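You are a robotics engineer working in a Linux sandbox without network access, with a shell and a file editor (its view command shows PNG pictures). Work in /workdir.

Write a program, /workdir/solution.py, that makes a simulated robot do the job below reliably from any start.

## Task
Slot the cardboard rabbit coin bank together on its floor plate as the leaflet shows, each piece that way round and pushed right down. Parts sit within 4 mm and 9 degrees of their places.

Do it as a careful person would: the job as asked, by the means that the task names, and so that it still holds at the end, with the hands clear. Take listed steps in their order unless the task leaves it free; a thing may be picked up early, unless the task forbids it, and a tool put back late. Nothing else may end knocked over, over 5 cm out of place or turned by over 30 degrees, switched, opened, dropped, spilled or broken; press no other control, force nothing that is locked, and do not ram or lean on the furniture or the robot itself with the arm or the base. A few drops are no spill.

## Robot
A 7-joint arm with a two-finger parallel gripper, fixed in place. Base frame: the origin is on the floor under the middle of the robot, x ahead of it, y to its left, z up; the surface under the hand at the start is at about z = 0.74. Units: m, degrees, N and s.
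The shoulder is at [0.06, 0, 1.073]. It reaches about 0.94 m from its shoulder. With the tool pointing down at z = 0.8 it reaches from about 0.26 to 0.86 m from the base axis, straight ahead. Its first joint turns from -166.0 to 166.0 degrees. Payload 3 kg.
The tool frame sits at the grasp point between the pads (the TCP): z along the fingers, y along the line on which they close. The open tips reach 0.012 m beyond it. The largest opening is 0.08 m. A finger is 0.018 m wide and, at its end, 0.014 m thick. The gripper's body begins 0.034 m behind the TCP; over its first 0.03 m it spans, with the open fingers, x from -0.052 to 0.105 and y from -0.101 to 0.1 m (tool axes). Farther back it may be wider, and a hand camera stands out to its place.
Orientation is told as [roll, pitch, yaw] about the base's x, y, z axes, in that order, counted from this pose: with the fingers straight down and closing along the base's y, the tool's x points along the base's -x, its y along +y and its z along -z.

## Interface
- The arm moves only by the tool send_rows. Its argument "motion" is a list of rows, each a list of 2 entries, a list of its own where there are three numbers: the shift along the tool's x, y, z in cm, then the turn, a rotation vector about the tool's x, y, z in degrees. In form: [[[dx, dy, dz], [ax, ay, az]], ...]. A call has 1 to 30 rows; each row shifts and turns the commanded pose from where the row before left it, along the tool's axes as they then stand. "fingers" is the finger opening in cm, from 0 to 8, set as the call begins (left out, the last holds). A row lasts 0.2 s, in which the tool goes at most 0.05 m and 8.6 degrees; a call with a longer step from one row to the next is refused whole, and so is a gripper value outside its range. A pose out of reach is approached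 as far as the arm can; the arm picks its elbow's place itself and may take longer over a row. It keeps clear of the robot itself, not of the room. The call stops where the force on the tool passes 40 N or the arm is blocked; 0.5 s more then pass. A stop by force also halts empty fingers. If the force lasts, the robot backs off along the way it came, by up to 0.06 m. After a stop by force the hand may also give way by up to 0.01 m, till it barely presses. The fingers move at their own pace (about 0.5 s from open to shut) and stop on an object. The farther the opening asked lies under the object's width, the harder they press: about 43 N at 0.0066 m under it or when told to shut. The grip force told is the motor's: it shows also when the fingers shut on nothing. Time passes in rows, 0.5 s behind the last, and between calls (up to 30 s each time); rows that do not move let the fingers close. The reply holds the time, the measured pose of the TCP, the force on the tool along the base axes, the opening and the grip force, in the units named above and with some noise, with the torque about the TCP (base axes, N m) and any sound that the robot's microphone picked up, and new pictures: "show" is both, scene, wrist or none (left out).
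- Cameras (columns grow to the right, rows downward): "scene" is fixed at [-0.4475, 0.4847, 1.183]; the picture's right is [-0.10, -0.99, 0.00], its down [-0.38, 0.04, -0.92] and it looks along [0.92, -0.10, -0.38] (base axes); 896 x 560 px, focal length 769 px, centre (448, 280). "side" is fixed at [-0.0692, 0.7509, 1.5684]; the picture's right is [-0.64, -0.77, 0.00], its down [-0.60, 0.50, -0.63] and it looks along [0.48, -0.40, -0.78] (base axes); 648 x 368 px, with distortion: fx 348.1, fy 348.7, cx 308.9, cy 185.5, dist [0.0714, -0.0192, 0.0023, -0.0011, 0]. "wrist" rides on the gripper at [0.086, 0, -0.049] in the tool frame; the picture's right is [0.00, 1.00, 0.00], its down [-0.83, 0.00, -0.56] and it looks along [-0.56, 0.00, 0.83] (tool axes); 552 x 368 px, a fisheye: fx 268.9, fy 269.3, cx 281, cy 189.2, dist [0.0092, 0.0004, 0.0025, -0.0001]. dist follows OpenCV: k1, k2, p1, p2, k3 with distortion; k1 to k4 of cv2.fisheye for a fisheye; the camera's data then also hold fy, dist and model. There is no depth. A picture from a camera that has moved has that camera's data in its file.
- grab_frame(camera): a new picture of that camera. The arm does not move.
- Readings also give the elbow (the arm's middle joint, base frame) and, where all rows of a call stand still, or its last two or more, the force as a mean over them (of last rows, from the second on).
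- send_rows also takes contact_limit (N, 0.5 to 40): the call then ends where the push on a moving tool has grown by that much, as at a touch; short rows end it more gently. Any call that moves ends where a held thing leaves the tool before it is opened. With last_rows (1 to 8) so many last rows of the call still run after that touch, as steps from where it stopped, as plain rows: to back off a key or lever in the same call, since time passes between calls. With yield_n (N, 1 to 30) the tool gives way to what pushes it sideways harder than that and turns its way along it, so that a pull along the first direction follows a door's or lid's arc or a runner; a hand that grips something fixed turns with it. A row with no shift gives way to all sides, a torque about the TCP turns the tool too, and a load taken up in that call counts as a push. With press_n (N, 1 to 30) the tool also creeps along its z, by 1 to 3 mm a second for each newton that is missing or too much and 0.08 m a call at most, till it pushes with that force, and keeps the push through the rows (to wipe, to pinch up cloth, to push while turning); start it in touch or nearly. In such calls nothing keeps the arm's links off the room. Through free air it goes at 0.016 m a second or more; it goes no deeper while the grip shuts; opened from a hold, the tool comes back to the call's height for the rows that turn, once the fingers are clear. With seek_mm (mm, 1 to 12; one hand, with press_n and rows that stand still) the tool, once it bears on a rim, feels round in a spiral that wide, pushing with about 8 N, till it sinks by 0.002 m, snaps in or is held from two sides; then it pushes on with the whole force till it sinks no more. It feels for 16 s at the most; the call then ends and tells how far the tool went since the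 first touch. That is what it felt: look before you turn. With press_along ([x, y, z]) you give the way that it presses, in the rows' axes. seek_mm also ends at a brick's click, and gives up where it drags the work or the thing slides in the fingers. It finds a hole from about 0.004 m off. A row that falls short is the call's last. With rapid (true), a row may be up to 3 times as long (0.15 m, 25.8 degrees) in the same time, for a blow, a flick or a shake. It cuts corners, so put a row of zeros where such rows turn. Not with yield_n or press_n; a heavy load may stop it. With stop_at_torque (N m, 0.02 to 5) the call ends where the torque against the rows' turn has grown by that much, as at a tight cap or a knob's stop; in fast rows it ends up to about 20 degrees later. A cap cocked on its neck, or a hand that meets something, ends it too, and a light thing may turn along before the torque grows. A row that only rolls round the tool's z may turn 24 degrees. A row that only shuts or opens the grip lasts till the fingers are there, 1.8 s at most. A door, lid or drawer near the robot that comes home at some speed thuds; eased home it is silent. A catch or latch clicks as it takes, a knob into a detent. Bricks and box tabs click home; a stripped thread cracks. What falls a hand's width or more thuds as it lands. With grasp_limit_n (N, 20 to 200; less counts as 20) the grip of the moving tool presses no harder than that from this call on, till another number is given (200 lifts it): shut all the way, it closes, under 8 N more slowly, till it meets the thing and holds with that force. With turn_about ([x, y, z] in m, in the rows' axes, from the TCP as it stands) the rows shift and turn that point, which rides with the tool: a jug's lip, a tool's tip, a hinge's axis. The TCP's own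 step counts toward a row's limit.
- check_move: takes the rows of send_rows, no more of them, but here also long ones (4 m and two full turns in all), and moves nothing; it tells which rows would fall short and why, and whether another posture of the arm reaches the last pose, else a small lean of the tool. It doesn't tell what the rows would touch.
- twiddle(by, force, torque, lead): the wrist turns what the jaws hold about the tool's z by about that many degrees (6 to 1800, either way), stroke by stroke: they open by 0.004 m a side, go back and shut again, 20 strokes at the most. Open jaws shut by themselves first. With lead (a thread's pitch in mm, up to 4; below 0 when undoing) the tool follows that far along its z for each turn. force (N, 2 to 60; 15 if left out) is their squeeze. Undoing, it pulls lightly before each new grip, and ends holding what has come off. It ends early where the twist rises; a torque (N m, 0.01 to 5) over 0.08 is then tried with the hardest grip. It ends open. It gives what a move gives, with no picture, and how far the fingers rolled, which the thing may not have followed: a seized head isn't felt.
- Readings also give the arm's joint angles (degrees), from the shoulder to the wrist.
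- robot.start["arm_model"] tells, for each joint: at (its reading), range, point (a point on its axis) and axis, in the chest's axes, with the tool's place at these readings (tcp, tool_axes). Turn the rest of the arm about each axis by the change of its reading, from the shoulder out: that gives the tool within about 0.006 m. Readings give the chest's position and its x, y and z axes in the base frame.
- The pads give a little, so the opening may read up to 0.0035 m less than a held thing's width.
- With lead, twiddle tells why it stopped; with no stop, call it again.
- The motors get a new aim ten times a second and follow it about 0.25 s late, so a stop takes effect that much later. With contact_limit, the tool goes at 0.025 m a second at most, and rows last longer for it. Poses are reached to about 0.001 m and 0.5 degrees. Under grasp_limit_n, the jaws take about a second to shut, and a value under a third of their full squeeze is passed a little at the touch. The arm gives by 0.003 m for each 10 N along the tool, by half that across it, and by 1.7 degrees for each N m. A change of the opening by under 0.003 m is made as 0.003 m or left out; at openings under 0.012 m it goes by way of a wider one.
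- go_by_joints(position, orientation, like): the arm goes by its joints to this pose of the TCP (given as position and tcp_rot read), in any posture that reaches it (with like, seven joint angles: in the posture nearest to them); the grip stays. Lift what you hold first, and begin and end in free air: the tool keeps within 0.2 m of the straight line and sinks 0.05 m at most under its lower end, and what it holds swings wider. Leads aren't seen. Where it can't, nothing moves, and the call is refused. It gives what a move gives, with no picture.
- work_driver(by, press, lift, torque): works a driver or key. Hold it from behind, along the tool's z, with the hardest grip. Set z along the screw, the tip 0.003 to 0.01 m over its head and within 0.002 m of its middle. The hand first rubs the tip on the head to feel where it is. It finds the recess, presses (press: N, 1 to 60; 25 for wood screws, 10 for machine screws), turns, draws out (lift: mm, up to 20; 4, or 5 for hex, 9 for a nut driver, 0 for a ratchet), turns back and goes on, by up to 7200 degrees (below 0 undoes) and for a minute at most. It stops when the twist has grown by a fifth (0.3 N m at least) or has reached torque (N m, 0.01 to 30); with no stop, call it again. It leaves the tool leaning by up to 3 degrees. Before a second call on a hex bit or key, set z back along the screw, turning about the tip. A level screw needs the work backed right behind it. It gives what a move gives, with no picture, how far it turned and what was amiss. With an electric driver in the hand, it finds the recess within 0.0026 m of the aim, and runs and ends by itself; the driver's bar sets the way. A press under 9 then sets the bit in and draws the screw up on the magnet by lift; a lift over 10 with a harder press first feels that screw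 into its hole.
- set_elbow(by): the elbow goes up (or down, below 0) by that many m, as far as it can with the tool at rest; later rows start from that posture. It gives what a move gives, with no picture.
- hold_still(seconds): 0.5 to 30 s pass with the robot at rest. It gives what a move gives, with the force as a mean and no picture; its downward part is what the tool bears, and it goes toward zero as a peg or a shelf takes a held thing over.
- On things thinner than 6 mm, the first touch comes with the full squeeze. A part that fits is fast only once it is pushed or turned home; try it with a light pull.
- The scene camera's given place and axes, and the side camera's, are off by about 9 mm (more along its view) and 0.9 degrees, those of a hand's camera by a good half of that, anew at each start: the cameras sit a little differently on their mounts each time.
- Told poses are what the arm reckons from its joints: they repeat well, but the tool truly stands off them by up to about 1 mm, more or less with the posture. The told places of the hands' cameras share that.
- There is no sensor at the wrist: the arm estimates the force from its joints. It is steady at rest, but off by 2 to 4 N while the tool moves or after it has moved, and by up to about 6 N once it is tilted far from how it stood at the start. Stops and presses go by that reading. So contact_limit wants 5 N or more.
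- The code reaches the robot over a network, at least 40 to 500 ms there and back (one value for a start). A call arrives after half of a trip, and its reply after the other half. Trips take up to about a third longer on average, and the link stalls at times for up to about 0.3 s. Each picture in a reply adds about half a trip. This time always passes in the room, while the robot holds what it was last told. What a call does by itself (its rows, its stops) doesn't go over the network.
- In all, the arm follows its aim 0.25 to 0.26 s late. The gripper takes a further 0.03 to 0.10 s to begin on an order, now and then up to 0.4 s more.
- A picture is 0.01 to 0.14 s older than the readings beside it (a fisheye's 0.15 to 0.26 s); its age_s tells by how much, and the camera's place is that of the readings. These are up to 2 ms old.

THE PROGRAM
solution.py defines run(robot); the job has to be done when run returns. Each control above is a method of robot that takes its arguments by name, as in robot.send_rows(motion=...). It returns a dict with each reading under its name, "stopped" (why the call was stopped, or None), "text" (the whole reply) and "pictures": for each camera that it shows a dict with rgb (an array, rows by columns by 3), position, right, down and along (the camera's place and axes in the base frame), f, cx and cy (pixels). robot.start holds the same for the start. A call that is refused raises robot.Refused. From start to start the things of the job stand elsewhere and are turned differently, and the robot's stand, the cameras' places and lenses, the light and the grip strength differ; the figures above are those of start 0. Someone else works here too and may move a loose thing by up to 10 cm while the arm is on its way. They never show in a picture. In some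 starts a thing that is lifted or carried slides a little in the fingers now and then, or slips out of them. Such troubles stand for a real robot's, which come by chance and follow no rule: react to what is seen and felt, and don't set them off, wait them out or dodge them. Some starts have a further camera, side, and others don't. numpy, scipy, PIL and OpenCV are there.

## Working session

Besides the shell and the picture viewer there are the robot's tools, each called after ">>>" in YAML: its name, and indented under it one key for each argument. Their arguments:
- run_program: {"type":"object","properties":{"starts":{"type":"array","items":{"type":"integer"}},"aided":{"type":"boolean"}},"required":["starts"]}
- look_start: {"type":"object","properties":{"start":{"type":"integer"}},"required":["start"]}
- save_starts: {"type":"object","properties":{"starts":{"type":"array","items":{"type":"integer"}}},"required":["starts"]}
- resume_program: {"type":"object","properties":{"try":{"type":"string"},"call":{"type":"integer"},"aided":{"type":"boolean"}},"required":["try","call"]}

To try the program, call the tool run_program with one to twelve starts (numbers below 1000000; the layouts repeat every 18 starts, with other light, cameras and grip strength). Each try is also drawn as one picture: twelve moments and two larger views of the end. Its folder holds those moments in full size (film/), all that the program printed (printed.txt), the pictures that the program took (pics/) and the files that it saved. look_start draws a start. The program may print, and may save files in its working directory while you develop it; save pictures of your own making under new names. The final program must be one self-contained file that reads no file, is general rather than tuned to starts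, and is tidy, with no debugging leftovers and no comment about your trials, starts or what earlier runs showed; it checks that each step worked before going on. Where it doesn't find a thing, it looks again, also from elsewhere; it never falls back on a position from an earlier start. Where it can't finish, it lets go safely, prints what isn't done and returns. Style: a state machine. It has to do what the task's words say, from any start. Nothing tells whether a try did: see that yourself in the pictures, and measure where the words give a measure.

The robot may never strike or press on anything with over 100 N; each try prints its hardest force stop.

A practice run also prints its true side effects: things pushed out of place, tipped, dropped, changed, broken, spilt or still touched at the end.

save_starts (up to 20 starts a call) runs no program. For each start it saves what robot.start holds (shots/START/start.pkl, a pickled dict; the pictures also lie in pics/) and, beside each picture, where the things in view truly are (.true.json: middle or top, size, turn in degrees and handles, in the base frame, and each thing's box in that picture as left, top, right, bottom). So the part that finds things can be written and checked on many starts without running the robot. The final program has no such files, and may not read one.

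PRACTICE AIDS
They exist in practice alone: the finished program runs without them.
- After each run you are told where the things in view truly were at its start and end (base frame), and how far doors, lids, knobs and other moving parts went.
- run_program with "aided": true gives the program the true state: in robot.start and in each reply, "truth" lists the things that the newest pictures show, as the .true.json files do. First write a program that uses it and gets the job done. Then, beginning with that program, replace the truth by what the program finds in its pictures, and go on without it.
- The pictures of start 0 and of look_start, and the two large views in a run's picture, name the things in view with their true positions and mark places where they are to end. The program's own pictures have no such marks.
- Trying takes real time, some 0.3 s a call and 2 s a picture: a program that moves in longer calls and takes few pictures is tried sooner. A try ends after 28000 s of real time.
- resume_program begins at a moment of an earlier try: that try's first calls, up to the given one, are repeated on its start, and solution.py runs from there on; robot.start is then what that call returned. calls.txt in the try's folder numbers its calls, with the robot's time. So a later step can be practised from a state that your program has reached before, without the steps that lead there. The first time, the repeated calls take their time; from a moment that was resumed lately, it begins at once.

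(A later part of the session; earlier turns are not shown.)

```bash
cd /workdir && cat src/f_grips.py src/x_dev.py
```

```text
# ---------------------------------------------------------------- gripping a piece that is not in its holder

MOST_TILT, MOST_SLANT = 68, 33
PROP_HEIGHT, PROP_LEAN, TOP_HEAVY = 10, 15, 17
PAD = np.array(list(product(range(-8, 9, 4), [0], range(-6, 11, 4))))


def upright(heading):
    return turn(z=heading) @ turn(x=180)


def tilt(tool):
    return np.degrees(np.arccos(np.clip(-tool[2, 2], -1, 1)))


def wide(grip):
    """The opening with which the fingers come to a grip."""
    return min(grip.span + grip.slack, 80)


def lowest(tool, opening):
    """The height of the hand's lowest point."""
    return apply(tool, box_corners(hand_boxes(opening)))[..., 2].min()


def face_grips(kind):
    """Grips across the card from all round its outline, each with a measure of its flaws."""
    for lean in range(-180, 180, 10):
        rim = apply(turn(y=-lean), kind.rim)
        for x, depth in product(np.arange(rim[:, 0].min() + 6, rim[:, 0].max() - 5, 9), (2, 12, 22)):
            spot = apply(turn(y=lean), (x, 0, rim[abs(rim[:, 0] - x) < 9, 2].max() - depth))
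            for heading in (0, 180):
                grip = by_faces(spot[0], spot[2], lean, heading)
                covered = kind.covers(apply(grip.pose, PAD)).mean()
                if covered > 0.4:
                    yield grip, 20 * (1 - covered) + 0.1 * norm(spot - kind.centre)


def pinches(kind, width):
    """Where pads so wide can pinch a piece's outline: the place between them, the span, and the
    angle of friction that it takes to keep the piece from sliding or turning out."""
    outline = np.vstack([kind.rim + part * kind.along for part in (-0.8, -0.4, 0, 0.4, 0.8)])
    for spin in range(0, 180, 3):
        x, _, z = apply(turn(y=-spin), outline).T
        levels = np.arange(z.min() + 1, z.max() + 1, 1.5)
        met = abs(z - levels[:, None]) < max(width / 2, 2)
        left, right = np.where(met, x, np.inf).min(1), np.where(met, x, -np.inf).max(1)
        spans = right - left
        for i in range(1, len(levels) - 1):
            slope = max(abs(side[i - 1:i + 2] - side[i]).max() for side in (left, right)) / 1.5
            if 8 < spans[i] < 77 and slope < 1:
                contacts = [z[met[i] & (abs(x - side[i]) < 0.3)] for side in (left, right)]
                skew = max(contacts[0].min() - contacts[1].max(), contacts[1].min() - contacts[0].max(), 0) / spans[i]
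                slant = np.degrees(np.arctan(skew) + np.arctan(slope))
                if slant < MOST_SLANT:
                    yield turn(y=spin) @ shift(left[i] + spans[i] / 2, 0, levels[i]), spans[i], slant


def edge_grips(kind):
    """Pinches with the fingertips so deep under the card's middle, each with a measure of its flaws."""
    for lean, (depth, shallow) in product((-50, -25, 0, 25), ((1.3, 15), (6, 0))):
        slope = np.tan(np.radians(abs(lean)))
        ahead, behind = ((depth + 1) * slope, (depth + 1) / slope) if lean else (9, 9)
        tip = shift(np.sign(lean) * (behind - ahead) / 2, 0, -depth) @ turn(y=lean) @ upright(0)
        rated = [(shallow + slant ** 2 / 6 + 0.3 * norm(between[:3, 3] - kind.centre) + 3 * max(span - 70, 0), between, span)
                 for between, span, slant in pinches(kind, ahead + behind) if not lean or slant < kind.slant and span > 24]
        kept = []
        for flaw, between, span in sorted(rated, key=lambda pinch: pinch[0]):
            if all(np.hypot(*gap(between, other)) > 9 for other in kept):
                kept.append(between)
                for side, heading in product((0, 180), (-90, 90)):
                    pose = between @ turn(z=side) @ inv(FLAT) @ turn(z=heading) @ tip @ shift(-9 * np.sign(lean), 0, -12)
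                    yield Grip(pose, span), 15 + flaw + lean ** 2 / 150


def stances(kind):
    """The poses in which a piece can lie or stand on the board, over the origin, or lean on a holder that begins there."""
    for side in (0, 180):
        yield shift(z=CARD / 2) @ turn(y=side) @ FLAT @ shift(*-kind.centre)
    hull = cv2.approxPolyDP(np.float32(kind.corners[ConvexHull(kind.corners).vertices]), 0.8, True)[:, 0]
    for a, b in zip(hull, np.roll(hull, -1, 0)):
        if kind is not BACK and 3 < (kind.centre[::2] - a) @ unit(b - a) < norm(b - a) - 3:
            pose = turn(y=np.degrees(np.arctan2(*(b - a)[::-1]))) @ shift(*-kind.centre)
            pose = shift(z=-apply(pose, kind.rim)[:, 2].min()) @ pose
            yield pose
            if apply(pose, kind.centre)[2] < TOP_HEAVY:
                yield from (shift(0, -4.6, 0.5) @ turn(x=-PROP_LEAN) @ turn(z=side) @ pose for side in (0, 180))


def propped(stance):
    return 0.1 < abs(stance[2, 1]) < 0.9


def righted(kind, pose):
    """The poses into which fingers that close on a leaning piece's faces can set it up on its lower edge."""
    normal, rim = pose[:3, 1], apply(pose, kind.rim)
    foot, axis = rim[rim[:, 2].argmin()], np.degrees(np.cross(normal, unit(normal * (1, 1, 0))))
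    poses = [shift(*foot) @ turn(*part * axis) @ shift(*-foot) @ pose for part in (1, 0.5) if 3 < norm(axis) < 35]
    return [other for other in poses if apart(kind, pose, other) < 30]


def takes(kind, pose, grips):
    """The poses at which grips may take a piece, each with its grip opened as wide as that needs."""
    return [(pose, grip) for grip in grips] + [
        (other, grip._replace(slack=grip.slack + 2 * apart(kind, pose, other)))
        for other in righted(kind, pose) for grip in grips if grip.span == CARD]


def strain(pose, grips, most_short=0, prop=False):
    """The effort of each grip on a piece at a pose. The hand may stop so far short of the board, or of a prop."""
    efforts = np.full(len(grips), np.inf)
    for index, grip in enumerate(grips):
        tool = pose @ grip.pose
        if tilt(tool) < MOST_TILT:
            corners = apply(tool, box_corners(hand_boxes(wide(grip))))
            short = max(0.3 - (corners[..., 2] - prop * PROP_HEIGHT * (corners[..., 1] > 1)).min(), 0)
            if short <= most_short:
                efforts[index] = 3 * short + 0.1 * tilt(tool) + max(tilt(tool) - 50, 0)
    return efforts


def props(fixtures):
    """Frames at the sides of the low holders, their y pointing into the holder."""
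    for (slab, pose), yaw in product(fixtures, (0, 90, 270, 180)):
        along, across = slab.corners.max(0)[::-1 if yaw % 180 else 1]
        if 2 * slab.half == PROP_HEIGHT:
            yield from (shift(*pose[:2, 3]) @ turn(z=yaw) @ shift(x, -across) for x in {0, max(along - 12, 0), min(12 - along, 0)})


def bare_spots(radius, world):
    """Frames on the open part of the board for a piece of this size."""
    for y, x in product((-138, BOARD_Y[0] + radius + 8, -120), (0, -50, 50)):
        if norm(world[:, :2] - (x, y), axis=1).min() > min(radius + 10, 50):
            yield from (shift(x, y) @ turn(z=yaw) for yaw in (90, 270, 60, 120, 240, 300, 30, 150, 210, 330, 0, 180))


def easiest(efforts):
    """The indices of the finite efforts, from the least up."""
    order = np.argsort(efforts, axis=None)[:np.isfinite(efforts).sum()]
    return zip(*np.unravel_index(order, efforts.shape))


class Regrips:
    """The ways from stance to stance that lead a piece to its seat, which is stance 0. For each stance,
    `effort` tells what is still to do from it, and `onward` the same for each grip with which that may begin."""

    def __init__(self, piece):
        kind = self.kind = piece.kind
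        rated = [(grip, 0) for grip in kind.grips] + [(grip, flaw) for grip, flaw in (*face_grips(kind), *edge_grips(kind))
                                                      if clearance(grip.pose, wide(grip), kind.skin[::2]) > 1]
        self.grips, self.stances = [grip for grip, _ in rated], [piece.seat, *stances(kind)]
        self.flaws = np.array([flaw for _, flaw in rated])
        self.leavings = np.array([self.leaving(stance, self.grips) + 60 for stance in self.stances])
        built = cloud((other.kind, other.seat) for other in takewhile(lambda other: other.name != piece.name, leaflet()))
        for index in np.flatnonzero(np.isfinite(self.leavings[0])):
            grip = self.grips[index]
            free = kind is not BACK and clearance(piece.seat @ grip.pose, wide(grip), built[::2]) > 2
            self.leavings[0, index] += 40 if free else np.inf
        self.leavings[0, :len(kind.grips)] = 0
        takings = np.array([self.taking(stance, propped(stance)) for stance in self.stances])
        self.effort = np.r_[0, np.full(len(self.stances) - 1, np.inf)]
        for _ in range(5):
            self.onward = takings + (self.leavings + self.effort[:, None]).min(0)
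            self.effort[1:] = self.onward[1:].min(1)

    def taking(self, pose, prop=False):
        """The effort of taking the piece at a pose with each grip."""
        righting = np.array([5 if grip.span == CARD else np.inf for grip in self.grips])
        efforts = [strain(other, self.grips, 0, prop) + righting for other in righted(self.kind, pose)]
        return np.min([strain(pose, self.grips, 0, prop), *efforts], 0) + self.flaws

    @staticmethod
    def leaving(stance, grips):
        """The effort of leaving a piece in a stance with each grip. One that is to stand free must be set right down."""
        return strain(stance, grips, 5 if propped(stance) else 20 if abs(stance[2, 1]) > 0.9 else 1, propped(stance))

    def distrust(self, grip, stance):
        """Puts a way that has been tried, and the grips like its grip, behind the others."""
        self.effort[stance] += 40
        self.flaws += [30 * (abs(other.span - grip.span) < 1 and gap(other.pose, grip.pose)[0] < 25) for other in self.grips]

    def ways_from(self, poses):
        """Numbers of one of the poses, of a stance and of a grip that leads from the one to the other, the easiest first."""
        taking = np.array([self.taking(pose) for pose in poses])
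        return easiest(taking[:, None] + self.leavings + self.effort[:, None])

    def grips_for(self, stance):
        """The grips that best lead on from a stance."""
        return [self.grips[index] for index, in easiest(self.onward[stance])
                if self.onward[stance, index] < self.onward[stance].min() + 30][:16]

    def stances_for(self, grip):
        """Numbers of the stances on the board in which a grip can leave the piece, the easiest first."""
        efforts = np.array([self.leaving(stance, [grip])[0] for stance in self.stances]) + self.effort
        return [stance for stance, in easiest(efforts) if stance]


regrips = cache(Regrips)


def ways_out(kind, pose, world):
    """Level shifts that take a piece clear of other bodies and keep it on the board, the best first."""
    skin = apply(pose, kind.skin[::2])
    higher, around = KDTree(world[world[:, 2] > skin[:, 2].min() + 1.5]), KDTree(world[:, :2])
    least = min(higher.query(skin)[0].min(), 3) - 0.7
    options = []
    for bearing in range(0, 360, 15):
        for length in range(6, 121, 6):
            way = apply(turn(z=bearing), (length, 0, 0))
            moved = skin + way
            on_board = (moved[:, :2] > (BOARD_X[0], BOARD_Y[0])) & (moved[:, :2] < (BOARD_X[1], BOARD_Y[1]))
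            if higher.query(moved)[0].min() < least - 1.5 * (length < 10):
                break
            if length % 18 == 0 and on_board.all():
                free = np.minimum(around.query(moved[:, :2])[0], 40)
                options.append((free.mean() + free.min() - 0.1 * length, way))
    return [way for _, way in sorted(options, key=lambda option: -option[0])]


def touches(kind, pose, world):
    """Tool poses in which the shut fingertips bear on a piece from above and meet nothing else, the best first."""
    skin, options = apply(pose, kind.skin[::2]), []
    for spot, lean, heading in product(kind.inside[::len(kind.inside) // 9], (0, 25, -25, -42), range(0, 360, 15)):
        touch = (shift(*apply(pose, spot) + (0, 0, CARD / 2)) @ turn(z=heading) @ turn(y=lean)
                 @ upright(0) @ shift(-9 * np.sign(lean), 0, -12))
        if clearance(touch, 0, skin) > -3:
            free = clearance(touch, 0, world)
            options += [(min(free, 6) - abs(lean) / 20 - norm(spot - kind.centre) / 8, touch)] * int(free > 0.5)
    return [touch for _, touch in sorted(options, key=lambda option: -option[0])]

import pickle,sys,time
np.set_printoptions(precision=1,suppress=True,linewidth=200)
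class Spy:
    def __init__(s,robot,job): s.robot=robot; s.job=job; s.start=robot.start; s.Refused=robot.Refused
    def go_by_joints(s,**o): s.job.say('   joints'); return s.robot.go_by_joints(**o)
    def send_rows(s,motion,**o):
        j=s.job; R=j.hook(motion,o) or s.robot.send_rows(motion=motion,**o)
        j.say('   call',len(motion),{k:v for k,v in o.items() if v!='none'},'t',R['time_s'],'F',R['wrist_force'],'w',R['gripper_width'],R['grasp_force'],'j',R['joint angles'],'STOP '+R['stopped'] if R['stopped'] else '',
              [l for l in R['text'].split('\n') if l.split(':')[0] not in ('time_s','position','tcp_rot','wrist_force','wrist_torque','gripper_width','grasp_force','joint angles','elbow',"joints allow a turn about the tool's z of",'chest position','chest axes','truth','mean force') and not l.startswith('stop')] or '')
        return R
class Dev(Job):
    def __init__(s,robot):
        s.tags=[]; s.lines=[]; s.state='start'; s.count={}; s.real=robot; s.file=open('log.pks','wb')
        super().__init__(Spy(robot,s))
    def hook(s,motion,o): return None
    def say(s,*a): s.lines.append(' '.join(str(x) for x in a)[:700])
    def enter(s,state):
        s.state=state.__name__; s.say('==',s.state,s.piece.name if s.piece else '')
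        if s.state=='grasp': s.say('   grip span',round(s.grip.span,1),'tool',untwist(s.piece.pose@s.grip.pose@turn(x=180)),'aside',None if s.aside is None else untwist(s.aside))
    def note(s,tag,a,b,q): s.say('  ',tag,untwist(inv(a)@b),round(float(q),2))
    def found(s,pose):
        for r,P in find_loose.fits: s.say('   found %.2f share %.2f'%(r,r.share),middle(s.piece.kind,P),'n',(100*P[:3,1]).round())
    def picture(s,*a,**o):
        v=super().picture(*a,**o); R=s.arm.reading
        i=s.pieces.index(s.piece)-1 if s.piece else -1; key='%d %s'%(i,s.state); n=s.count[key]=s.count.get(key,-1)+1
        s.sync()
        s.last=(dict(tag=key+str(n),cast=v.cast,pic=R['pictures']['wrist'],tool=s.arm.pose,opening=s.arm.opening,pose=v.pose,pred=v.pose,E=s.mount,truth=R.get('truth'),hold=s.hold,time=R['time_s'],poses=[p.pose for p in s.pieces],seated=[p.seated for p in s.pieces],
                     fixtures=[(k.corners,2*k.half,P) for k,P in s.fixtures]),v)
        s.say('   pic',key+str(n))
        return v
    def scene_picture(s,*a):
        v=super().scene_picture(*a); R=s.arm.reading
        i=s.pieces.index(s.piece)-1 if s.piece else -1; key='%d scene'%i; n=s.count[key]=s.count.get(key,-1)+1; s.sync()
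        pickle.dump(dict(tag=key+str(n),cast=1,pic=R['pictures']['scene'],tool=s.arm.pose,here=s.here,opening=s.arm.opening,pose=v.pose,told=v.told,hold=s.hold,slid=s.true,truth=R.get('truth'),poses=[p.pose for p in s.pieces],
                     fixtures=[(k.corners,2*k.half,P) for k,P in s.fixtures]),s.file)
        return v
    true=None
    def measured(s,hold,share):
        if hold is not None: s.say('   measured',untwist(hold@inv(s.hold))[[0,2,4]],'share %.2f'%share,'at',s.here[:3,3].round(),'' if s.true is None else 'err %s'%untwist(hold@inv(s.true))[[0,2,4]])
    last=None
    def sync(s):
        if s.last: s.last[0]['pose']=s.last[1].pose; pickle.dump(s.last[0],s.file); s.last=None
MAKE=Dev
def run(robot):
    x=MAKE(robot)
    try: x.run()
    finally:
        x.sync(); x.file.close(); open('log.txt','w').write('\n'.join(x.lines))
        print('drawn',round(x.drawn,1),'probes',sum(l.startswith('   lower') for l in x.lines)-sum(l.startswith('== insert') for l in x.lines),'t',x.arm.reading['time_s'])
```

```bash
cd /workdir && cat src/c_view.py src/d_arm.py
```

```text
# ---------------------------------------------------------------- pictures

def sample(image, pixels):
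    """Values of an image at any array of pixel positions; 0 outside it."""
    flat = pixels.reshape(-1, 2).astype(np.float32)
    padded = np.resize(flat, (len(flat) // 1024 + 1, 1024, 2))
    values = cv2.remap(image, padded, None, cv2.INTER_LINEAR)
    return values.reshape((-1,) + image.shape[2:])[:len(flat)].reshape(pixels.shape[:-1] + image.shape[2:])


def warmth(rgb):
    """High on card, print and wood, low on the green board and the blue table."""
    return np.log((rgb[..., 0] + 6) / (rgb[..., 2] + 6))


class View:
    """A picture. `told` is its camera in the base frame as the robot tells it,
    `pose` the camera in the board frame as far as that is known."""

    def __init__(self, picture, tool, opening, cast=None, told=None):
        self.focal = np.array([picture["f"], picture.get("fy", picture["f"])])
        self.centre = np.array([picture["cx"], picture["cy"]])
        self.fisheye = picture["dist"] if picture.get("model") == "fisheye" else None
        self.told = shift(*1000 * np.array(picture["position"]))
        axes = np.array([picture["right"], picture["down"], picture["along"]]).T
        self.told[:3, :3] = Rotation.from_matrix(axes).as_matrix()
        self.told = self.told if told is None else told
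        self.pose = None
        rgb = picture["rgb"].astype(np.float32) + 4
        self.size = np.array(rgb.shape[1::-1])
        self.fingers = np.zeros(rgb.shape[:2], np.float32)
        for corners in box_corners((finger_boxes if self.fisheye is not None else hand_boxes)(opening) + [-2, 2]):
            pixels = self.project(apply(tool, corners), self.told)
            cv2.fillConvexPoly(self.fingers, cv2.convexHull(np.int32(pixels)), 1)
        self.cast = self.finger_colour(rgb) if cast is None else cast
        glare = rgb[..., 0] > 250
        rgb /= self.cast
        rgb[glare, 0] = np.maximum(rgb[glare, 0], 1.12 * rgb[glare, 2])
        self.rgb = cv2.GaussianBlur(rgb, (0, 0), 0.6)
        self.grey = np.log(self.rgb).mean(2)
        red, green, blue = cv2.split(np.log(cv2.GaussianBlur(rgb, (0, 0), 1.2)))
        self.green = ((green - red > 0.13) & (green - blue > -0.09)).astype(np.float32)
        self.board_warmth = np.median(warmth(self.rgb)[self.green > 0]) + 0.1 if self.green.any() else 0.0

    def finger_colour(self, rgb):
        """The hue that the light and the camera give to the grey fingers."""
        colours = cv2.GaussianBlur(rgb, (0, 0), 1.2)[cv2.erode(self.fingers, np.ones((15, 15))) > 0]
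        colours = colours[colours.sum(1) >= np.median(colours.sum(1))]
        return np.median(colours / colours[:, 1:2], axis=0)

    def filled(self):
        """From 0 where the picture shows the board or the table to 1 where it shows something warm or white."""
        pallor = np.log((self.rgb[..., 0] + 6) / (self.rgb[..., 1:].max(2) + 6))
        board = np.median(pallor[self.green > 0]) if self.green.any() else -0.3
        return np.clip(np.maximum((warmth(self.rgb) - self.board_warmth) / 0.25, 1.9 - 3 * pallor / board), 0, 1)

    def behind_fingers(self, pixels):
        return sample(self.fingers, pixels) > 0

    def project(self, points, pose=None):
        local = apply(inv(self.pose if pose is None else pose), points)
        xy, depth = local[..., :2], local[..., 2:]
        if self.fisheye is None:
            return self.centre + self.focal * xy / np.maximum(depth, 1)
        angle = np.arctan2(norm(xy, axis=-1, keepdims=True), depth)
        bent = angle * np.polyval(np.r_[self.fisheye[::-1], 1], angle ** 2)
        return self.centre + self.focal * unit(xy) * bent

    def shows(self, pixels, margin=6):
        inside = ((pixels > margin) & (pixels < self.size - 1 - margin)).all(-1)
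        if self.fisheye is None:
            return inside
        return inside & (norm(pixels - self.centre, axis=-1) < 1.03 * self.focal[0])

    def against_board(self, points):
        """Whether points have the board behind them, or the table next to its ends and far edge."""
        eye = self.pose[:3, 3]
        ground = eye[:2] + (points[..., :2] - eye[:2]) * eye[2] / np.maximum(eye[2] - points[..., 2:], 1)
        return ((ground > (BOARD_X[0] - 40, BOARD_Y[0])) & (ground < (BOARD_X[1] + 40, BOARD_Y[1] + 90))).all(-1)

    def cover(self, bodies):
        """Where the picture shows these bodies, with a small margin."""
        mask = np.zeros_like(self.green)
        for slab, pose in bodies:
            for y in np.linspace(-slab.half, slab.half, int(slab.half) + 1):
                pixels = self.project(apply(pose, slab.rim + (0, y, 0)))
                if self.shows(pixels).any():
                    cv2.fillPoly(mask, [np.int32(pixels.round())], 1)
        return cv2.dilate(mask, np.ones((5, 5)))

    def flatten(self, image, xs, ys, z=0.0):
        """An image laid onto a level plane of the board frame, and where it was in view."""
        pixels = self.project(np.stack(np.broadcast_arrays(xs[None], ys[:, None], z), -1))
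        return sample(image, pixels), self.shows(pixels)


# ---------------------------------------------------------------- the board

GRID = 20
BOARD_X, BOARD_Y = (-410, 410), (-205, 115)


def grid_samples():
    xs = np.arange(BOARD_X[0] + 10, BOARD_X[1], GRID)
    ys = np.arange(BOARD_Y[0] + 10, BOARD_Y[1], GRID)
    rows = [(x, y + d, 0, 0, 1, 0) for x in xs for y in ys[:-1] for d in (6, 14)]
    rows += [(x + d, y, 0, 1, 0, 0) for x in xs[:-1] for y in ys for d in (6, 14)]
    return np.hsplit(np.array(rows, float), 2)


GRID_POINTS, GRID_ALONG = grid_samples()


def peak(profiles, offsets):
    """Place and height of each profile's highest peak; no height at a profile's end."""
    top = profiles.argmax(1)
    inner = np.clip(top, 1, len(offsets) - 2)
    low, mid, high = (profiles[np.arange(len(top)), inner + k] for k in (-1, 0, 1))
    part = 0.5 * (low - high) / np.minimum(low - 2 * mid + high, -1e-6)
    return offsets[inner] + np.clip(part, -1, 1) * (offsets[1] - offsets[0]), mid * (top == inner)


def find_grid_lines(view, reach):
    """Grid points on bare board, the pixels where their lines are seen, and the lines' normals."""
    pixels = view.project(GRID_POINTS)
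    along = view.project(GRID_POINTS + GRID_ALONG) - pixels
    normal = unit(along[:, ::-1] * (-1, 1))
    across = abs(((view.project(GRID_POINTS + GRID_ALONG[:, [1, 0, 2]]) - pixels) * normal).sum(1))
    keep = view.shows(pixels) & (across * GRID > 8) & (norm(along, axis=1) * GRID > 6)
    keep &= sample(cv2.erode(view.green, np.ones((7, 7))), pixels) > 0.9
    pixels, along, normal = pixels[keep], along[keep], normal[keep]
    offsets = np.arange(-reach - 2.5, reach + 2.51, 0.5)
    across = pixels[:, None] + normal[:, None] * offsets[:, None]
    profiles = np.mean([sample(view.grey, across + k * along[:, None]) for k in range(-3, 4)], 0)
    ridge = profiles[:, 5:-5] - (profiles[:, :-10] + profiles[:, 10:]) / 2
    offset, height = peak(ridge, offsets[5:-5])
    seen = height > 0.03
    return GRID_POINTS[keep][seen], (pixels + normal * offset[:, None])[seen], normal[seen], keep.sum()


def fit_grid(view, reaches=(6, 4, 2, 2)):
    """Sets view.pose by the board's grid; tells whether the grid bears that out."""
    start = view.pose
    for reach in reaches:
        points, pixels, normals, tried = find_grid_lines(view, reach)
        if len(points) < 40:
            return False

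        def misfit(six):
            return ((view.project(points, start @ twist(six)) - pixels) * normals).sum(1)

        six = solve(misfit, untwist(inv(start) @ view.pose), (20, 20, 20, 3, 3, 3), reach / 5)
        view.pose = start @ twist(six)
    good = (abs(misfit(six)) < 0.5).sum()
    view.note = (int(good), int(tried), round(float(np.median(abs(misfit(six)))), 2))  #DBG
    return good >= max(40, 0.6 * tried)


def grid_frame(view):
    """Some frame that lies on the board's grid, from the grid's two waves in the flattened picture."""
    steps = np.arange(-512, 512, 2.0)
    xs, ys = view.pose[0, 3] + steps, view.pose[1, 3] + steps
    ridge = view.grey - cv2.GaussianBlur(view.grey, (0, 0), 2.5)
    bare, shown = view.flatten(cv2.erode(view.green, np.ones((9, 9))), xs, ys)
    weight = bare * shown / (1 + (steps[None] ** 2 + steps[:, None] ** 2) / 250 ** 2) ** 2
    if weight.sum() < 300:
        return None
    lines = view.flatten(ridge, xs, ys)[0] * weight
    power = np.fft.fftshift(abs(np.fft.fft2(lines, (2048, 2048)))).astype(np.float32)
    angle, rate = np.meshgrid(np.radians(np.arange(0, 90, 0.25)), np.linspace(0.9, 1.1, 41) / GRID)
    waves = [rate[..., None] * np.stack([np.cos(angle + a), np.sin(angle + a)], -1) for a in (0, np.pi / 2)]
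    best = np.prod([sample(power, 1024 + 4096 * wave) for wave in waves], 0).argmax()
    places = np.stack(np.meshgrid(xs, ys), -1)
    origin = (places * weight[..., None]).sum((0, 1)) / weight.sum()
    for wave in (wave.reshape(-1, 2)[best] for wave in waves):
        phase = np.angle((lines * np.exp(2j * np.pi * (places - origin) @ wave)).sum())
        origin = origin + phase / (2 * np.pi) * wave / (wave @ wave)
    return shift(*origin) @ turn(z=np.degrees(angle.flat[best])) @ shift(y=-GRID_POINTS[-1, 1] % GRID - GRID)


def find_board(view):
    """Sets view.pose from a level guess of any place and heading; tells whether one pose alone fits."""
    frame = grid_frame(view)
    if frame is None:
        return False
    view.pose = inv(frame) @ view.pose
    if not fit_grid(view, (5, 4, 3, 2, 2)):
        return False
    x, y = np.meshgrid(np.arange(-500, 500, 5) + 2.5, np.arange(-295, 205, 5) + 2.5)
    plate = PLATE.covers(np.stack([x, 0 * x, y], -1) * 1.03)
    board = (abs(x) < BOARD_X[1]) & (y > BOARD_Y[0]) & (y < BOARD_Y[1])
    evidence = [(0, view.green, np.where(board, 1, -4)), (0, 1 - view.green, -0.3 * board),
                (PLATE_TOP, view.green, -9 * plate), (PLATE_TOP, 1 - view.green, 1.3 * plate)]
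    xs, ys = np.arange(-1000, 1000, 5) + 2.5, np.arange(-795, 705, 5) + 2.5
    cells = np.arange(-25, 26) * GRID
    on_line = shift(y=GRID_POINTS[-1, 1])
    found, options = view.pose, []
    for quarter in range(4):
        view.pose = on_line @ turn(z=90 * quarter) @ inv(on_line) @ found
        if (view.told @ inv(view.pose))[:2, 1] @ view.told[:2, 3] < 0:
            continue
        score = sum(cv2.matchTemplate(np.multiply(*view.flatten(image, xs, ys, z)), np.float32(weights), cv2.TM_CCORR)
                    for z, image, weights in evidence)[::4, ::4]
        for index in np.argsort(-score, axis=None)[:2]:
            row, column = np.unravel_index(index, score.shape)
            options.append((score[row, column], shift(-cells[column], -cells[row]) @ view.pose))
    options.sort(key=lambda option: -option[0])
    view.pose = options[0][1]
    view.margin = options[0][0] - options[1][0]  #DBG
    return fit_grid(view, (3, 2, 2)) and options[0][0] - options[1][0] > 120


# ---------------------------------------------------------------- the arm

FINGERS_DOWN = turn(y=180)
STILL = [[0, 0, 0], [0, 0, 0]]


HAND = [((-21, 21), (-102, 102), (-72, -34)), ((-31, 31), (-104, 104), (-112, -72)), ((-54, -20), (-25, 25), (-92, -46)),
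        ((70, 112), (-18, 18), (-96, -49)), ((20, 80), (-10, 10), (-112, -72)), ((-48, 48), (-48, 48), (-260, -105))]
FINGER = [((-9, 9), (0, 14), (-8, 12)), ((-10, 10), (5, 20), (-16, -8)), ((-11, 11), (8, 27), (-34, -16))]


def finger_boxes(opening):
    """Boxes round the fingers, along the tool's axes."""
    finger = np.array(FINGER) + np.array([[0], [opening / 2], [0]])
    return np.vstack([finger, np.sort(finger * [[1], [-1], [1]])])


def hand_boxes(opening):
    return np.vstack([HAND, finger_boxes(opening)])


def box_corners(boxes):
    return np.array([list(product(*box)) for box in boxes])


def clearance(tool, opening, points):
    """How far the hand stays from the points; below 0 where one lies inside it."""
    boxes = hand_boxes(opening)
    local = apply(inv(tool), points[norm(points - tool[:3, 3], axis=1) < 270])
    out = abs(local[:, None] - boxes.mean(2)) - np.ptp(boxes, axis=2) / 2
    return np.min(norm(np.maximum(out, 0), axis=2) + np.minimum(out.max(2), 0), initial=50)


class Arm:
    """Moves the tool to poses in the base frame."""

    def __init__(self, robot):
        self.robot = robot
        self.reading = robot.start
        self.aim = self.pose
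        model = robot.start["arm_model"]
        chest = shift(*1000 * np.array(robot.start["chest position"]))
        chest[:3, :3] = np.transpose(robot.start["chest axes"])
        self.rest = np.array(model["at"])
        self.limits = np.array(model["range"])
        self.points = apply(chest, 1000 * np.array(model["point"]))
        self.axes = unit(np.array(model["axis"]) @ chest[:3, :3].T)
        self.rest_pose = self.pose

    @property
    def pose(self):
        pose = shift(*1000 * np.array(self.reading["position"]))
        pose[:3, :3] = Rotation.from_euler("xyz", self.reading["tcp_rot"], degrees=True).as_matrix()
        return pose @ FINGERS_DOWN

    @property
    def opening(self):
        return 1000 * self.reading["gripper_width"]

    def forward(self, joints):
        pose = np.eye(4)
        for point, axis, angle in zip(self.points, self.axes, joints - self.rest):
            pose = pose @ shift(*point) @ turn(*angle * axis) @ shift(*-point)
        return pose @ self.rest_pose

    def split(self, pose):
        """A pose's yaw, on the branch that the last joint can reach, and the tilt that is left."""
        x, y, z, w = Rotation.from_matrix((pose @ FINGERS_DOWN)[:3, :3]).as_quat()
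        middle = self.bearing(pose) - self.limits[6].mean()
        yaw = (2 * np.degrees(np.arctan2(z, w)) - middle + 180) % 360 - 180 + middle
        return yaw, untwist(turn(z=-yaw) @ pose @ FINGERS_DOWN)[3:]

    def bearing(self, pose):
        x, y, _ = pose[:3, 3] - self.points[1]
        return np.degrees(np.arctan2(y, x))

    def posture(self, pose):
        """Joint angles for a pose with the elbow up, and how far they stay from limits and full stretch."""
        bearing = self.bearing(pose)
        easy = np.array([bearing, 20, 0, 100, 0, 60, bearing - self.split(pose)[0]])

        def misfit(change):
            return untwist(inv(pose) @ self.forward(easy + change)) * (1, 1, 1, 5, 5, 5)

        change = np.zeros(7)
        for spread in (0.1, 0.3, 1, 3):
            change = solve(misfit, change, spread * np.array([3, 3, 1, 3, 3, 3, 3]), rounds=3)
        joints = easy + change
        room = min((joints - self.limits[:, 0]).min(), (self.limits[:, 1] - joints).min(), joints[3] - 42)
        return joints, room if norm(misfit(change)) < 2 else -90

    def row_to(self, pose):
        """The row that leads the aim to a pose, rounded as the robot takes it."""
        six = untwist(inv(self.aim) @ pose)
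        step, swing = (six[:3] / 10).round(2), six[3:].round(2)
        self.aim = self.aim @ shift(*10 * step) @ turn(*swing)
        return [step.tolist(), swing.tolist()]

    def rows_to(self, goal, step):
        origin = self.aim
        (yaw0, tilt0), (yaw1, tilt1) = self.split(origin), self.split(goal)
        way = goal[:3, 3] - origin[:3, 3]
        swing = np.hypot(yaw1 - yaw0, norm(tilt1 - tilt0))
        count = int(np.ceil(max(norm(way) / step, swing / 7.5) - 0.02))
        return [self.row_to(shift(*origin[:3, 3] + part * way) @ turn(z=yaw0 + part * (yaw1 - yaw0))
                            @ turn(*tilt0 + part * (tilt1 - tilt0)) @ FINGERS_DOWN)
                for part in np.arange(1, count + 1) / max(count, 1)]

    def move(self, *legs, show="none", **options):
        """Goes straight from pose to pose, each leg given as (pose, mm a row); tells why it ended early, if it did."""
        rows = [row for goal, step in legs for row in self.rows_to(goal, step)]
        if show != "none":
            rows += [STILL] * 3
        calls = [rows[first:first + 30] for first in range(0, len(rows), 30)] or [[STILL]]
        for call in calls:
            self.reading = self.robot.send_rows(motion=call, show=show if call is calls[-1] else "none", **options)
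            why = self.reading["stopped"] or ("out of reach" in self.reading["text"] and "out of reach")
            if why:
                self.aim = self.pose
                return why
        if show != "none":
            self.aim = self.pose
        return None

    def unwind(self):
        """Brings the elbow back up where it has wandered; needs free air round the hand."""
        joints = self.posture(self.aim)[0]
        orientation = Rotation.from_matrix((self.aim @ FINGERS_DOWN)[:3, :3]).as_euler("xyz", degrees=True)
        with suppress(self.robot.Refused):
            self.reading = self.robot.go_by_joints(position=(self.aim[:3, 3] / 1000).tolist(),
                                                   orientation=orientation.tolist(), like=joints.tolist())
```

```bash
cd /workdir && cat src/e_fit.py src/f_find.py
```

```text
# ---------------------------------------------------------------- outlines in pictures

CLEAR_EDGE = 0.04
NARROW, WIDE = (4, 3, 2, 1.5), (6, 4, 3, 2, 1.5)
STANDING = (2, 0.3, 0.15, 0.3, 1, 0.3)
ROUGHLY_STANDING = (3, 2, 0.15, 0.3, 1, 0.3)
LYING = (2, 0.15, 2, 0.3, 3, 0.3)
SEATED = (0.3, 0.3, 0.3, 1, 1, 3)
FREE = (2, 2, 2, 3, 3, 3)


def hidden(points, eye, bodies):
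    """Which points are hidden from the eye by bodies, given as (slab, pose)."""
    out = np.zeros(len(points), bool)
    for slab, pose in bodies:
        origin, rays = apply(inv(pose), eye), (points - eye) @ pose[:3, :3]
        climb = np.where(abs(rays[:, 1]) < 1e-6, 1e-6, rays[:, 1])
        enters, leaves = np.clip((np.array([[-slab.half], [slab.half]]) - origin[1]) / climb, 0, 1)
        for part in (enters, (enters + leaves) / 2, leaves):
            out |= (enters != leaves) & slab.covers(origin + rays * part[:, None])
    return out


def silhouette(view, kind, pose, others):
    """The points of a piece's outline that a view shows against what lies behind:
    in the piece's frame, as pixels, and the pixels' tangents and outward normals."""
    eye = apply(inv(pose), view.pose[:3, 3])
    wall_shown = ((eye - kind.rim) * kind.outward).sum(1) > 0
    rows = []
    for side in (-1, 1):
        edge = wall_shown != (side * eye[1] > CARD / 2)
        points = kind.rim[edge] + (0, side * CARD / 2, 0)
        rows.append(np.stack([points, points + kind.along[edge], points + 0.7 * (kind.outward[edge] + (0, side, 0))]))
    points, ahead, beside = np.concatenate(rows, 1)
    placed = apply(pose, points)
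    pixels = view.project(placed)
    tangent = view.project(apply(pose, ahead)) - pixels
    normal = unit(tangent[:, ::-1] * (-1, 1))
    normal *= np.sign(((view.project(apply(pose, beside)) - pixels) * normal).sum(1))[:, None]
    keep = view.shows(pixels) & ~view.behind_fingers(pixels)
    keep &= norm(tangent, axis=1) * norm(placed - view.pose[:3, 3], axis=1) > 0.3 * view.focal[0]
    keep &= ~hidden(apply(pose, beside), view.pose[:3, 3], [(kind, pose), *others])
    return points[keep], pixels[keep], tangent[keep], normal[keep]


def new_flutes(view, known):
    """From 0 to 1 as a view shows the dark specks of a cut edge that is not one of the known pieces'."""
    specks = cv2.morphologyEx(view.grey, cv2.MORPH_BLACKHAT, np.ones((5, 5))) * (1 - view.green)
    old = view.cover([(slab, pose) for slab, pose in known if not isinstance(slab, Kind) and slab.half > 4])
    for kind, pose in known:
        if isinstance(kind, Kind):
            rims = apply(pose, np.vstack([kind.rim + kind.outward + (0, y, 0) for y in (-1.5, 1.5)]))
            for pixel in view.project(rims[~hidden(rims, view.pose[:3, 3], known)]):
                cv2.circle(old, np.int32(pixel.round()), 3, 1, -1)
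    return np.clip(cv2.GaussianBlur(specks * (1 - old), (0, 0), 1.5) / 0.12 - 0.2, 0, 1)


def find_edges(view, pixels, tangent, normal, reach):
    """How far along each normal the clearest edge lies, and how clear it is."""
    offsets = np.arange(-reach - 1.5, reach + 1.51, 0.5)
    across = pixels[:, None] + normal[:, None] * offsets[:, None]
    colours = np.mean([sample(view.rgb, across + k * tangent[:, None]) for k in range(-2, 3)], 0)
    inner, outer = colours[:, :-4], colours[:, 4:]
    contrast = norm(outer - inner, axis=2) / (norm(colours, axis=2).mean(1, keepdims=True) + 10)
    cooling = np.minimum(warmth(inner), view.board_warmth + 0.45) - warmth(outer)
    return peak(np.sqrt(contrast * np.maximum(cooling, 0) + 0.05 * contrast ** 2), offsets[2:-2])


def outline_edges(view, kind, pose, others, reach):
    """The points of a piece's outline that have an edge near them, its pixels and normals, and how many were tried."""
    points, pixels, tangent, normal = silhouette(view, kind, pose, others)
    if not len(points):
        return points, pixels, normal, 0
    offset, clear = find_edges(view, pixels, tangent, normal, reach)
    seen = clear > CLEAR_EDGE
    return points[seen], (pixels + normal * offset[:, None])[seen], normal[seen], len(points)


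def fit_outline(views, kind, guess, spread, others, reaches=NARROW):
    """The pose near the guess at which a piece's outline lies on edges in the
    views, and the share of the outline that then does."""
    six = np.zeros(6)
    for reach in reaches:
        found = [(view, *outline_edges(view, kind, guess @ twist(six), others, reach)) for view in views]
        tried = sum(edges[-1] for edges in found)
        if tried < 12:
            return guess, 0.0

        def misfit(six):
            pose = guess @ twist(six)
            return np.concatenate([((view.project(apply(pose, points)) - pixels) * normal).sum(1)
                                   for view, points, pixels, normal, _ in found])

        six = solve(misfit, six, spread, reach / 3, rounds=3)
    return guess @ twist(six), (abs(misfit(six)) < 0.8).sum() / max(tried, 40)


# ---------------------------------------------------------------- a piece in the fingers

def likeness(before, after, kind, hold):
    """How alike the flutes in a held piece's edge look in two views of the hand's camera; `after` is posed in the tool's frame."""
    eye = after.pose[:3, 3]
    shown = (unit(apply(inv(hold), eye) - kind.rim) * kind.outward).sum(1) > 0.2
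    shown &= ~hidden(apply(hold, kind.rim + 0.7 * kind.outward), eye, [(kind, hold)])
    walls = (kind.rim[shown] + np.arange(-2, 3)[:, None, None] * kind.along[shown] / 2
             + np.array([(0, y, 0) for y in (-1, 0, 1)])[:, None, None])
    pixels = after.project(apply(hold, walls))
    first, second = (np.diff(sample(view.rgb.sum(2) ** 0.5, pixels), axis=1)[:, :, before.shows(pixels[1, 2])].ravel()
                     for view in (before, after))
    return unit(first) @ unit(second)


def register(view, bodies, reach=32):
    """Mends the pose of a fixed camera's view by the pieces and holders that it shows."""
    board = np.zeros_like(view.green)
    cv2.fillConvexPoly(board, cv2.convexHull(np.int32(view.project(GRID_POINTS))), 1)
    warm, covered = warmth(view.rgb), view.cover(bodies)
    view.board_warmth = np.median(warm[board > covered]) + 0.1
    warm = np.pad(np.clip((warm - view.board_warmth) / 0.25, 0, 1) - 0.5, reach)
    score = cv2.matchTemplate(warm, covered - board * (1 - covered), cv2.TM_CCORR)
    right, down = np.degrees((np.array(cv2.minMaxLoc(score)[3]) - reach) / view.focal)
    start, six = view.pose, np.array([0, 0, 0, down, -right, 0])
    pieces = [body for body in bodies if isinstance(body[0], Kind)]
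    for reach in WIDE:
        view.pose = start @ twist(six)
        found = [(pose, *outline_edges(view, kind, pose, bodies, reach)) for kind, pose in pieces]

        def misfit(six):
            return np.concatenate([((view.project(apply(pose, points), start @ twist(six)) - pixels) * normal).sum(1)
                                   for pose, points, pixels, normal, _ in found])

        six = solve(misfit, six, (6, 6, 10, 0.6, 0.6, 0.6), reach / 3, rounds=3)
    view.pose = start @ twist(six)
    view.note = (six, (abs(misfit(six)) < 0.8).sum() / sum(f[-1] for f in found), len(misfit(six)))  #DBG


def loose_in_pads(hold):
    """The spread of a held piece's pose: it may slide and turn in the plane of the pads."""
    return (np.array([(2, 0.3, 2), (0.3, 3, 0.3)]) @ abs(hold[:3, :3])).ravel()


def find_pinched(view, kind, hold):
    """How a pinched piece sits, and the share of its outline that bears that out. The view is posed in the tool's frame."""
    guesses = [shift(z=8) @ turn(y=swing) @ shift(z=-8) @ hold for swing in (0, 8, -8, 16, -16, 26, -26)]
    fits = [fit_outline([view], kind, guess, loose_in_pads(hold), [], (10, 7) + WIDE) for guess in guesses]
    return max(fits, key=lambda fit: fit[1] - apart(kind, fit[0], hold) / 100)


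def find_hold(views, covers, kind, hold):
    """The same for a piece that is held by its faces; `covers` tell where the views show other bodies."""
    holds = np.array([shift(x, 0, z) @ turn(y=angle) @ hold
                      for x, z, angle in product(range(-12, 13, 3), range(-3, 31, 3), range(-88, 89, 4))])
    score = 0
    for view, cover in zip(views, covers):
        warm = np.clip((warmth(view.rgb) - view.board_warmth) / 0.25, 0, 1) - 0.5
        warm = cv2.GaussianBlur(warm * (1 - view.fingers) * (1 - cover * (warm > 0)), (0, 0), 1)
        for points, weight in ((kind.inside, 1), (kind.ring, -1)):
            placed = np.einsum("nij,pj->npi", holds[:, :3, :3], points) + holds[:, None, :3, 3]
            score = score + weight * sample(warm, view.project(placed)).mean(1)

    def fitted(guess):
        (front, share), (back, other) = (fit_outline([view], kind, guess, loose_in_pads(hold), [], WIDE) for view in views)
        doubt = max(apart(kind, front, back) - 4, 0) / 30
        return (share + other) / 2 - doubt, front @ twist(untwist(inv(front) @ back) / 2)

    found = [(np.inf, hold)] + [(score[best], holds[best]) for best in np.argsort(-score)[:600]]
    for count in (20, 4):
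        found = [fitted(guess) for _, guess in distinct(kind, found, count, 4)]
    return max(found, key=lambda fit: fit[0])[::-1]


# ---------------------------------------------------------------- finding pieces

CELL, FLUTES = 2.0, 2.0


class Space:
    """What views tell of a box of the board frame. A cell is -0.5 where one of them sees the
    board or table through it, 0 where they see known bodies, 1 where they all see something else.
    Views in which a cell stands against the room can only tell that it is empty.
    `flutes` tells for each cell how many of the views show a new cut edge there."""

    def __init__(self, views, known, low, high):
        self.low = np.array(low, float)
        self.xs, self.ys, self.zs = (np.arange(a, b, CELL) for a, b in zip(low, high))
        images = [np.dstack([view.filled(), 1 - view.cover(known), view.fingers, new_flutes(view, known)]) for view in views]
        self.cells, self.flutes = np.stack([self.layer(views, images, y) for y in self.ys], 2)

    def layer(self, views, images, y):
        points = np.stack(np.broadcast_arrays(self.xs[:, None], y, self.zs), -1)
        solid, novel, flutes, count = 1, 0, 0, 0
        for view, image in zip(views, images):
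            pixels = view.project(points)
            filled, unknown, fingers, fluted = np.moveaxis(sample(image, pixels), -1, 0)
            shown = view.shows(pixels) & (fingers == 0) & (norm(points - view.pose[:3, 3], axis=-1) < 480)
            solid = np.minimum(solid, np.where(shown, filled, 1))
            shown &= view.against_board(points)
            novel, flutes, count = novel + shown * unknown, flutes + shown * fluted, count + shown
        solid, count = solid * (count >= 2), np.maximum(count, 1)
        return np.float32([solid * (novel / count + 0.5) - 0.5, solid * np.maximum(flutes - 0.7, 0) / count])

    def at(self, points, flutes=False):
        return ndimage.map_coordinates(self.flutes if flutes else self.cells, np.moveaxis((points - self.low) / CELL, -1, 0),
                                       order=1, cval=0 if flutes else -0.5)

    def match(self, kind, poses):
        """Near 1 for poses at which a piece is filled, with nothing new just outside its outline."""
        inside, ring, rim = (np.einsum("nij,pj->npi", poses[:, :3, :3], points) + poses[:, None, :3, 3]
                             for points in (kind.inside, kind.ring, kind.rim[::2]))
        return self.at(inside).mean(1) - np.maximum(self.at(ring), 0).mean(1) + FLUTES * self.at(rim, True).mean(1)


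def stencils(inside):
    """The weights of Space.match for a shape's picture: on its inside and on a ring round it."""
    ring = ndimage.binary_dilation(inside, iterations=3) & ~inside
    return np.stack([inside / inside.sum(), ring / -ring.sum()])


def standing_places(space, kind):
    """Likely poses of a piece that stands in a holder along the board, with their scores."""
    above = space.zs > 11
    cells = space.cells[..., above]
    cells = cells - 0.25 * (np.roll(cells, 5, 1) + np.roll(cells, -5, 1) + 1)
    waves = np.fft.rfft([cells, np.maximum(cells, 0)], axis=1)
    window = np.stack(np.broadcast_arrays(np.fft.ifftshift(space.xs - space.xs[len(space.xs) // 2])[:, None],
                                          0, space.zs[above]), -1)
    found = []
    for yaw, pitch in product((0,) if kind.mirrored else (0, 180), (-15, 0, 15)):
        pose = turn(z=yaw) @ turn(y=pitch)
        pose = shift(z=HOLDER_FLOOR - apply(pose, kind.rim)[:, 2].min()) @ pose
        weights = np.fft.rfft(stencils(kind.covers(apply(inv(pose), window))), axis=1).conj()
        score = np.fft.irfft(np.einsum("skyz,skz->ky", waves, weights), len(space.xs), axis=0)
        for i, j in np.argwhere((score == ndimage.maximum_filter(score, 11)) & (score > 0)):
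            found.append((score[i, j], shift(space.xs[i], space.ys[j]) @ pose))
    return sorted(found, key=lambda item: -item[0])


def planes_through(space, count=3):
    """For each of the largest new lumps and each way that a card may face, the fullest plane."""
    lumps = ndimage.gaussian_filter(np.maximum(space.cells, 0) ** 2, 6)
    cells = np.argwhere(space.cells > 0.2)
    points, weights = space.low + CELL * cells, space.cells[tuple(cells.T)]
    for _ in range(count):
        if len(points) < 30:
            return
        centre = points[lumps[tuple(cells.T)].argmax()]
        near = norm(points - centre, axis=1) < 75
        for tilt in range(0, 91, 10):
            for yaw in np.linspace(0, 360, 1 + round(35 * np.sin(np.radians(tilt))), endpoint=False):
                plane = shift(*centre) @ turn(z=yaw) @ turn(x=tilt) @ FLAT
                layers = np.int32((points[near] - centre) @ plane[:3, 1] / CELL + 40.5)
                fullest = np.convolve(np.bincount(layers, weights[near], 81), (1, 2, 1), "same").argmax()
                yield plane @ shift(y=CELL * (fullest - 40))
        cells, points, weights = cells[~near], points[~near], weights[~near]


def climb(space, kind, pose):
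    """The best matching pose near a guess, and its score."""
    chance = np.random.default_rng(0)
    for size in np.geomspace(4, 0.6, 10):
        steps = np.tile(np.eye(4), (40, 1, 1))
        steps[1:, :3, :3] = Rotation.from_rotvec(chance.normal(0, size, (39, 3)), degrees=True).as_matrix()
        steps[1:, :3, 3] = chance.normal(0, size / 2, (39, 3))
        poses = pose @ shift(*kind.centre) @ steps @ shift(*-kind.centre)
        scores = space.match(kind, poses)
        pose = poses[scores.argmax()]
    return scores.max(), pose


def loose_places(space, kind):
    """Likely poses of a piece that may lie or lean in any way, with their scores."""
    steps = np.fft.ifftshift(np.arange(-48, 48) * 2.5)
    window = np.stack(np.broadcast_arrays(steps[:, None], 0, steps), -1)
    spins = [turn(y=spin) @ turn(z=flip) @ shift(*-kind.centre)
             for spin in range(0, 360, 12) for flip in ((0,) if kind.mirrored else (0, 180))]
    weights = np.fft.rfft2([stencils(kind.covers(apply(inv(spin), window))) for spin in spins]).conj()
    found = []
    for plane in planes_through(space):
        cells = space.at(apply(plane, window))
        score = np.fft.irfft2((np.fft.rfft2([cells, np.maximum(cells, 0)]) * weights).sum(1))
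        for spin in np.argsort(-score.max((1, 2)))[:3]:
            i, j = np.unravel_index(score[spin].argmax(), cells.shape)
            found.append((score[spin, i, j], plane @ shift(*window[i, j]) @ spins[spin]))
    found = [climb(space, kind, pose) for _, pose in distinct(kind, found, 40, 8)]
    return distinct(kind, found, 12, 4)


def places_on(space, kind, floor, where):
    """Likely poses of a piece that lies flat or stands upright on a level piece, with their scores."""
    spots = np.stack(np.broadcast_arrays(space.xs[:, None], space.ys, where[2, 3]), -1)
    under = np.argwhere(floor.covers(apply(inv(where), spots) / 1.1))
    if not len(under):
        return []
    reach, found = 40, []
    first, last = under.min(0), under.max(0) + 1
    fields = [np.pad(np.moveaxis(field, 2, 0), [(0, 2 * reach), (reach, reach), (reach, reach)])
              for field in (space.cells, -np.maximum(space.cells, 0), FLUTES * space.flutes)]
    for stance, yaw in product(stances(kind), range(0, 360, 10)):
        pose, score = shift(z=where[2, 3] + floor.half) @ turn(z=yaw) @ stance, 0
        for field, points in zip(fields, (kind.inside, kind.ring, kind.rim[::2])):
            i, j, k = np.int32(apply(pose, points) / CELL + (*first + reach, 0) + 0.5).T
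            score = score + sliding_window_view(field, last - first, (1, 2))[k, i, j].mean(0)
        i, j = first + np.unravel_index(score.argmax(), score.shape)
        found.append((score.max(), shift(space.xs[i], space.ys[j]) @ pose))
    return distinct(kind, found, 10, 6)


def apart(kind, a, b):
    """How far a piece's outline lies from itself between two poses."""
    return norm(apply(a, kind.rim) - apply(b, kind.rim), axis=1).max()


def distinct(kind, found, count, spacing):
    """The best of scored poses that lie well apart."""
    kept = []
    for score, pose in sorted(found, key=lambda item: -item[0]):
        if len(kept) < count and all(apart(kind, pose, other) > spacing for _, other in kept):
            kept.append((score, pose))
    return kept


def find_kit(views, pieces, known):
    """Sets the poses of pieces that stand in holders, the surest first; gives the holders."""
    space = Space(views, known, (-420, BOARD_Y[0], 10), (420, BOARD_Y[1], 120))
    fits, holders = [], []
    for kind in dict.fromkeys(piece.kind for piece in pieces):
        for score, pose in standing_places(space, kind)[:5]:
            pose, share = fit_outline(views, kind, pose, ROUGHLY_STANDING, known + holder(kind, pose), WIDE)
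            fits.append((score + share, kind, pose))
    find_kit.fits = fits  #DBG
    for rating, kind, pose in sorted(fits, key=lambda fit: -fit[0]):
        piece = next((piece for piece in pieces if piece.kind is kind and piece.pose is None), None)
        taken = cloud(known + holders)[::3, :2]
        if piece and rating > 0.75 and norm(apply(pose, kind.rim[::6])[:, None, :2] - taken, axis=2).min() > 10:
            piece.pose = pose
            holders += holder(kind, pose)
    return holders


def levelled(kind, pose):
    """The pose laid flat on the board, the plate or a holder, if it is nearly so; else None."""
    centre, normal = apply(pose, kind.centre), pose[:3, 1] * np.sign(pose[2, 1])
    level = min((0, PLATE_TOP, kind.holder), key=lambda level: abs(level + 3 - centre[2]))
    if normal[2] < np.cos(np.radians(4)) or abs(level + 3 - centre[2]) > 2.5:
        return None
    righted = turn(*np.degrees(np.cross(normal, (0, 0, 1)))) @ shift(*-centre) @ pose
    return shift(*centre[:2], level + CARD / 2) @ righted


def supported(kind, pose, known):
    """Whether a piece at a pose can rest on the board, a holder or a known body."""
    skin = apply(pose, kind.skin)
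    return -8 < skin[:, 2].min() < 12 or KDTree(cloud(known)).query(skin)[0].min() < 5


def find_loose(views, kind, known, low, high, hints=(), least=0.7):
    """The likely poses of a piece that lies, leans or stands anyhow within a box, the likeliest first."""
    space, fits = Space(views, known, low, high), []
    places = loose_places(space, kind)
    for slab, pose in known:
        if slab in (PLATE, BACK):
            places += places_on(space, kind, slab, pose)
    for pose in [pose for _, pose in places] + list(hints):
        pose, share = fit_outline(views, kind, pose, FREE, known, WIDE)
        flat = levelled(kind, pose)
        if flat is not None:
            pose = fit_outline(views, kind, flat, LYING, known)[0]
        if share > 0.33 and overlap(kind, pose, known) < 0.15 and supported(kind, pose, known):
            fits.append((share + space.match(kind, pose[None])[0], pose))
            fits[-1] = (Rated(fits[-1][0], share), pose)  #DBG
    find_loose.fits = distinct(kind, fits, 4, 4)  #DBG
    return [pose for rating, pose in distinct(kind, fits, 3, 4) if rating > least]
class Rated(float):  #DBG
    def __new__(c, v, share): o = float.__new__(c, v); o.share = share; return o  #DBG
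```

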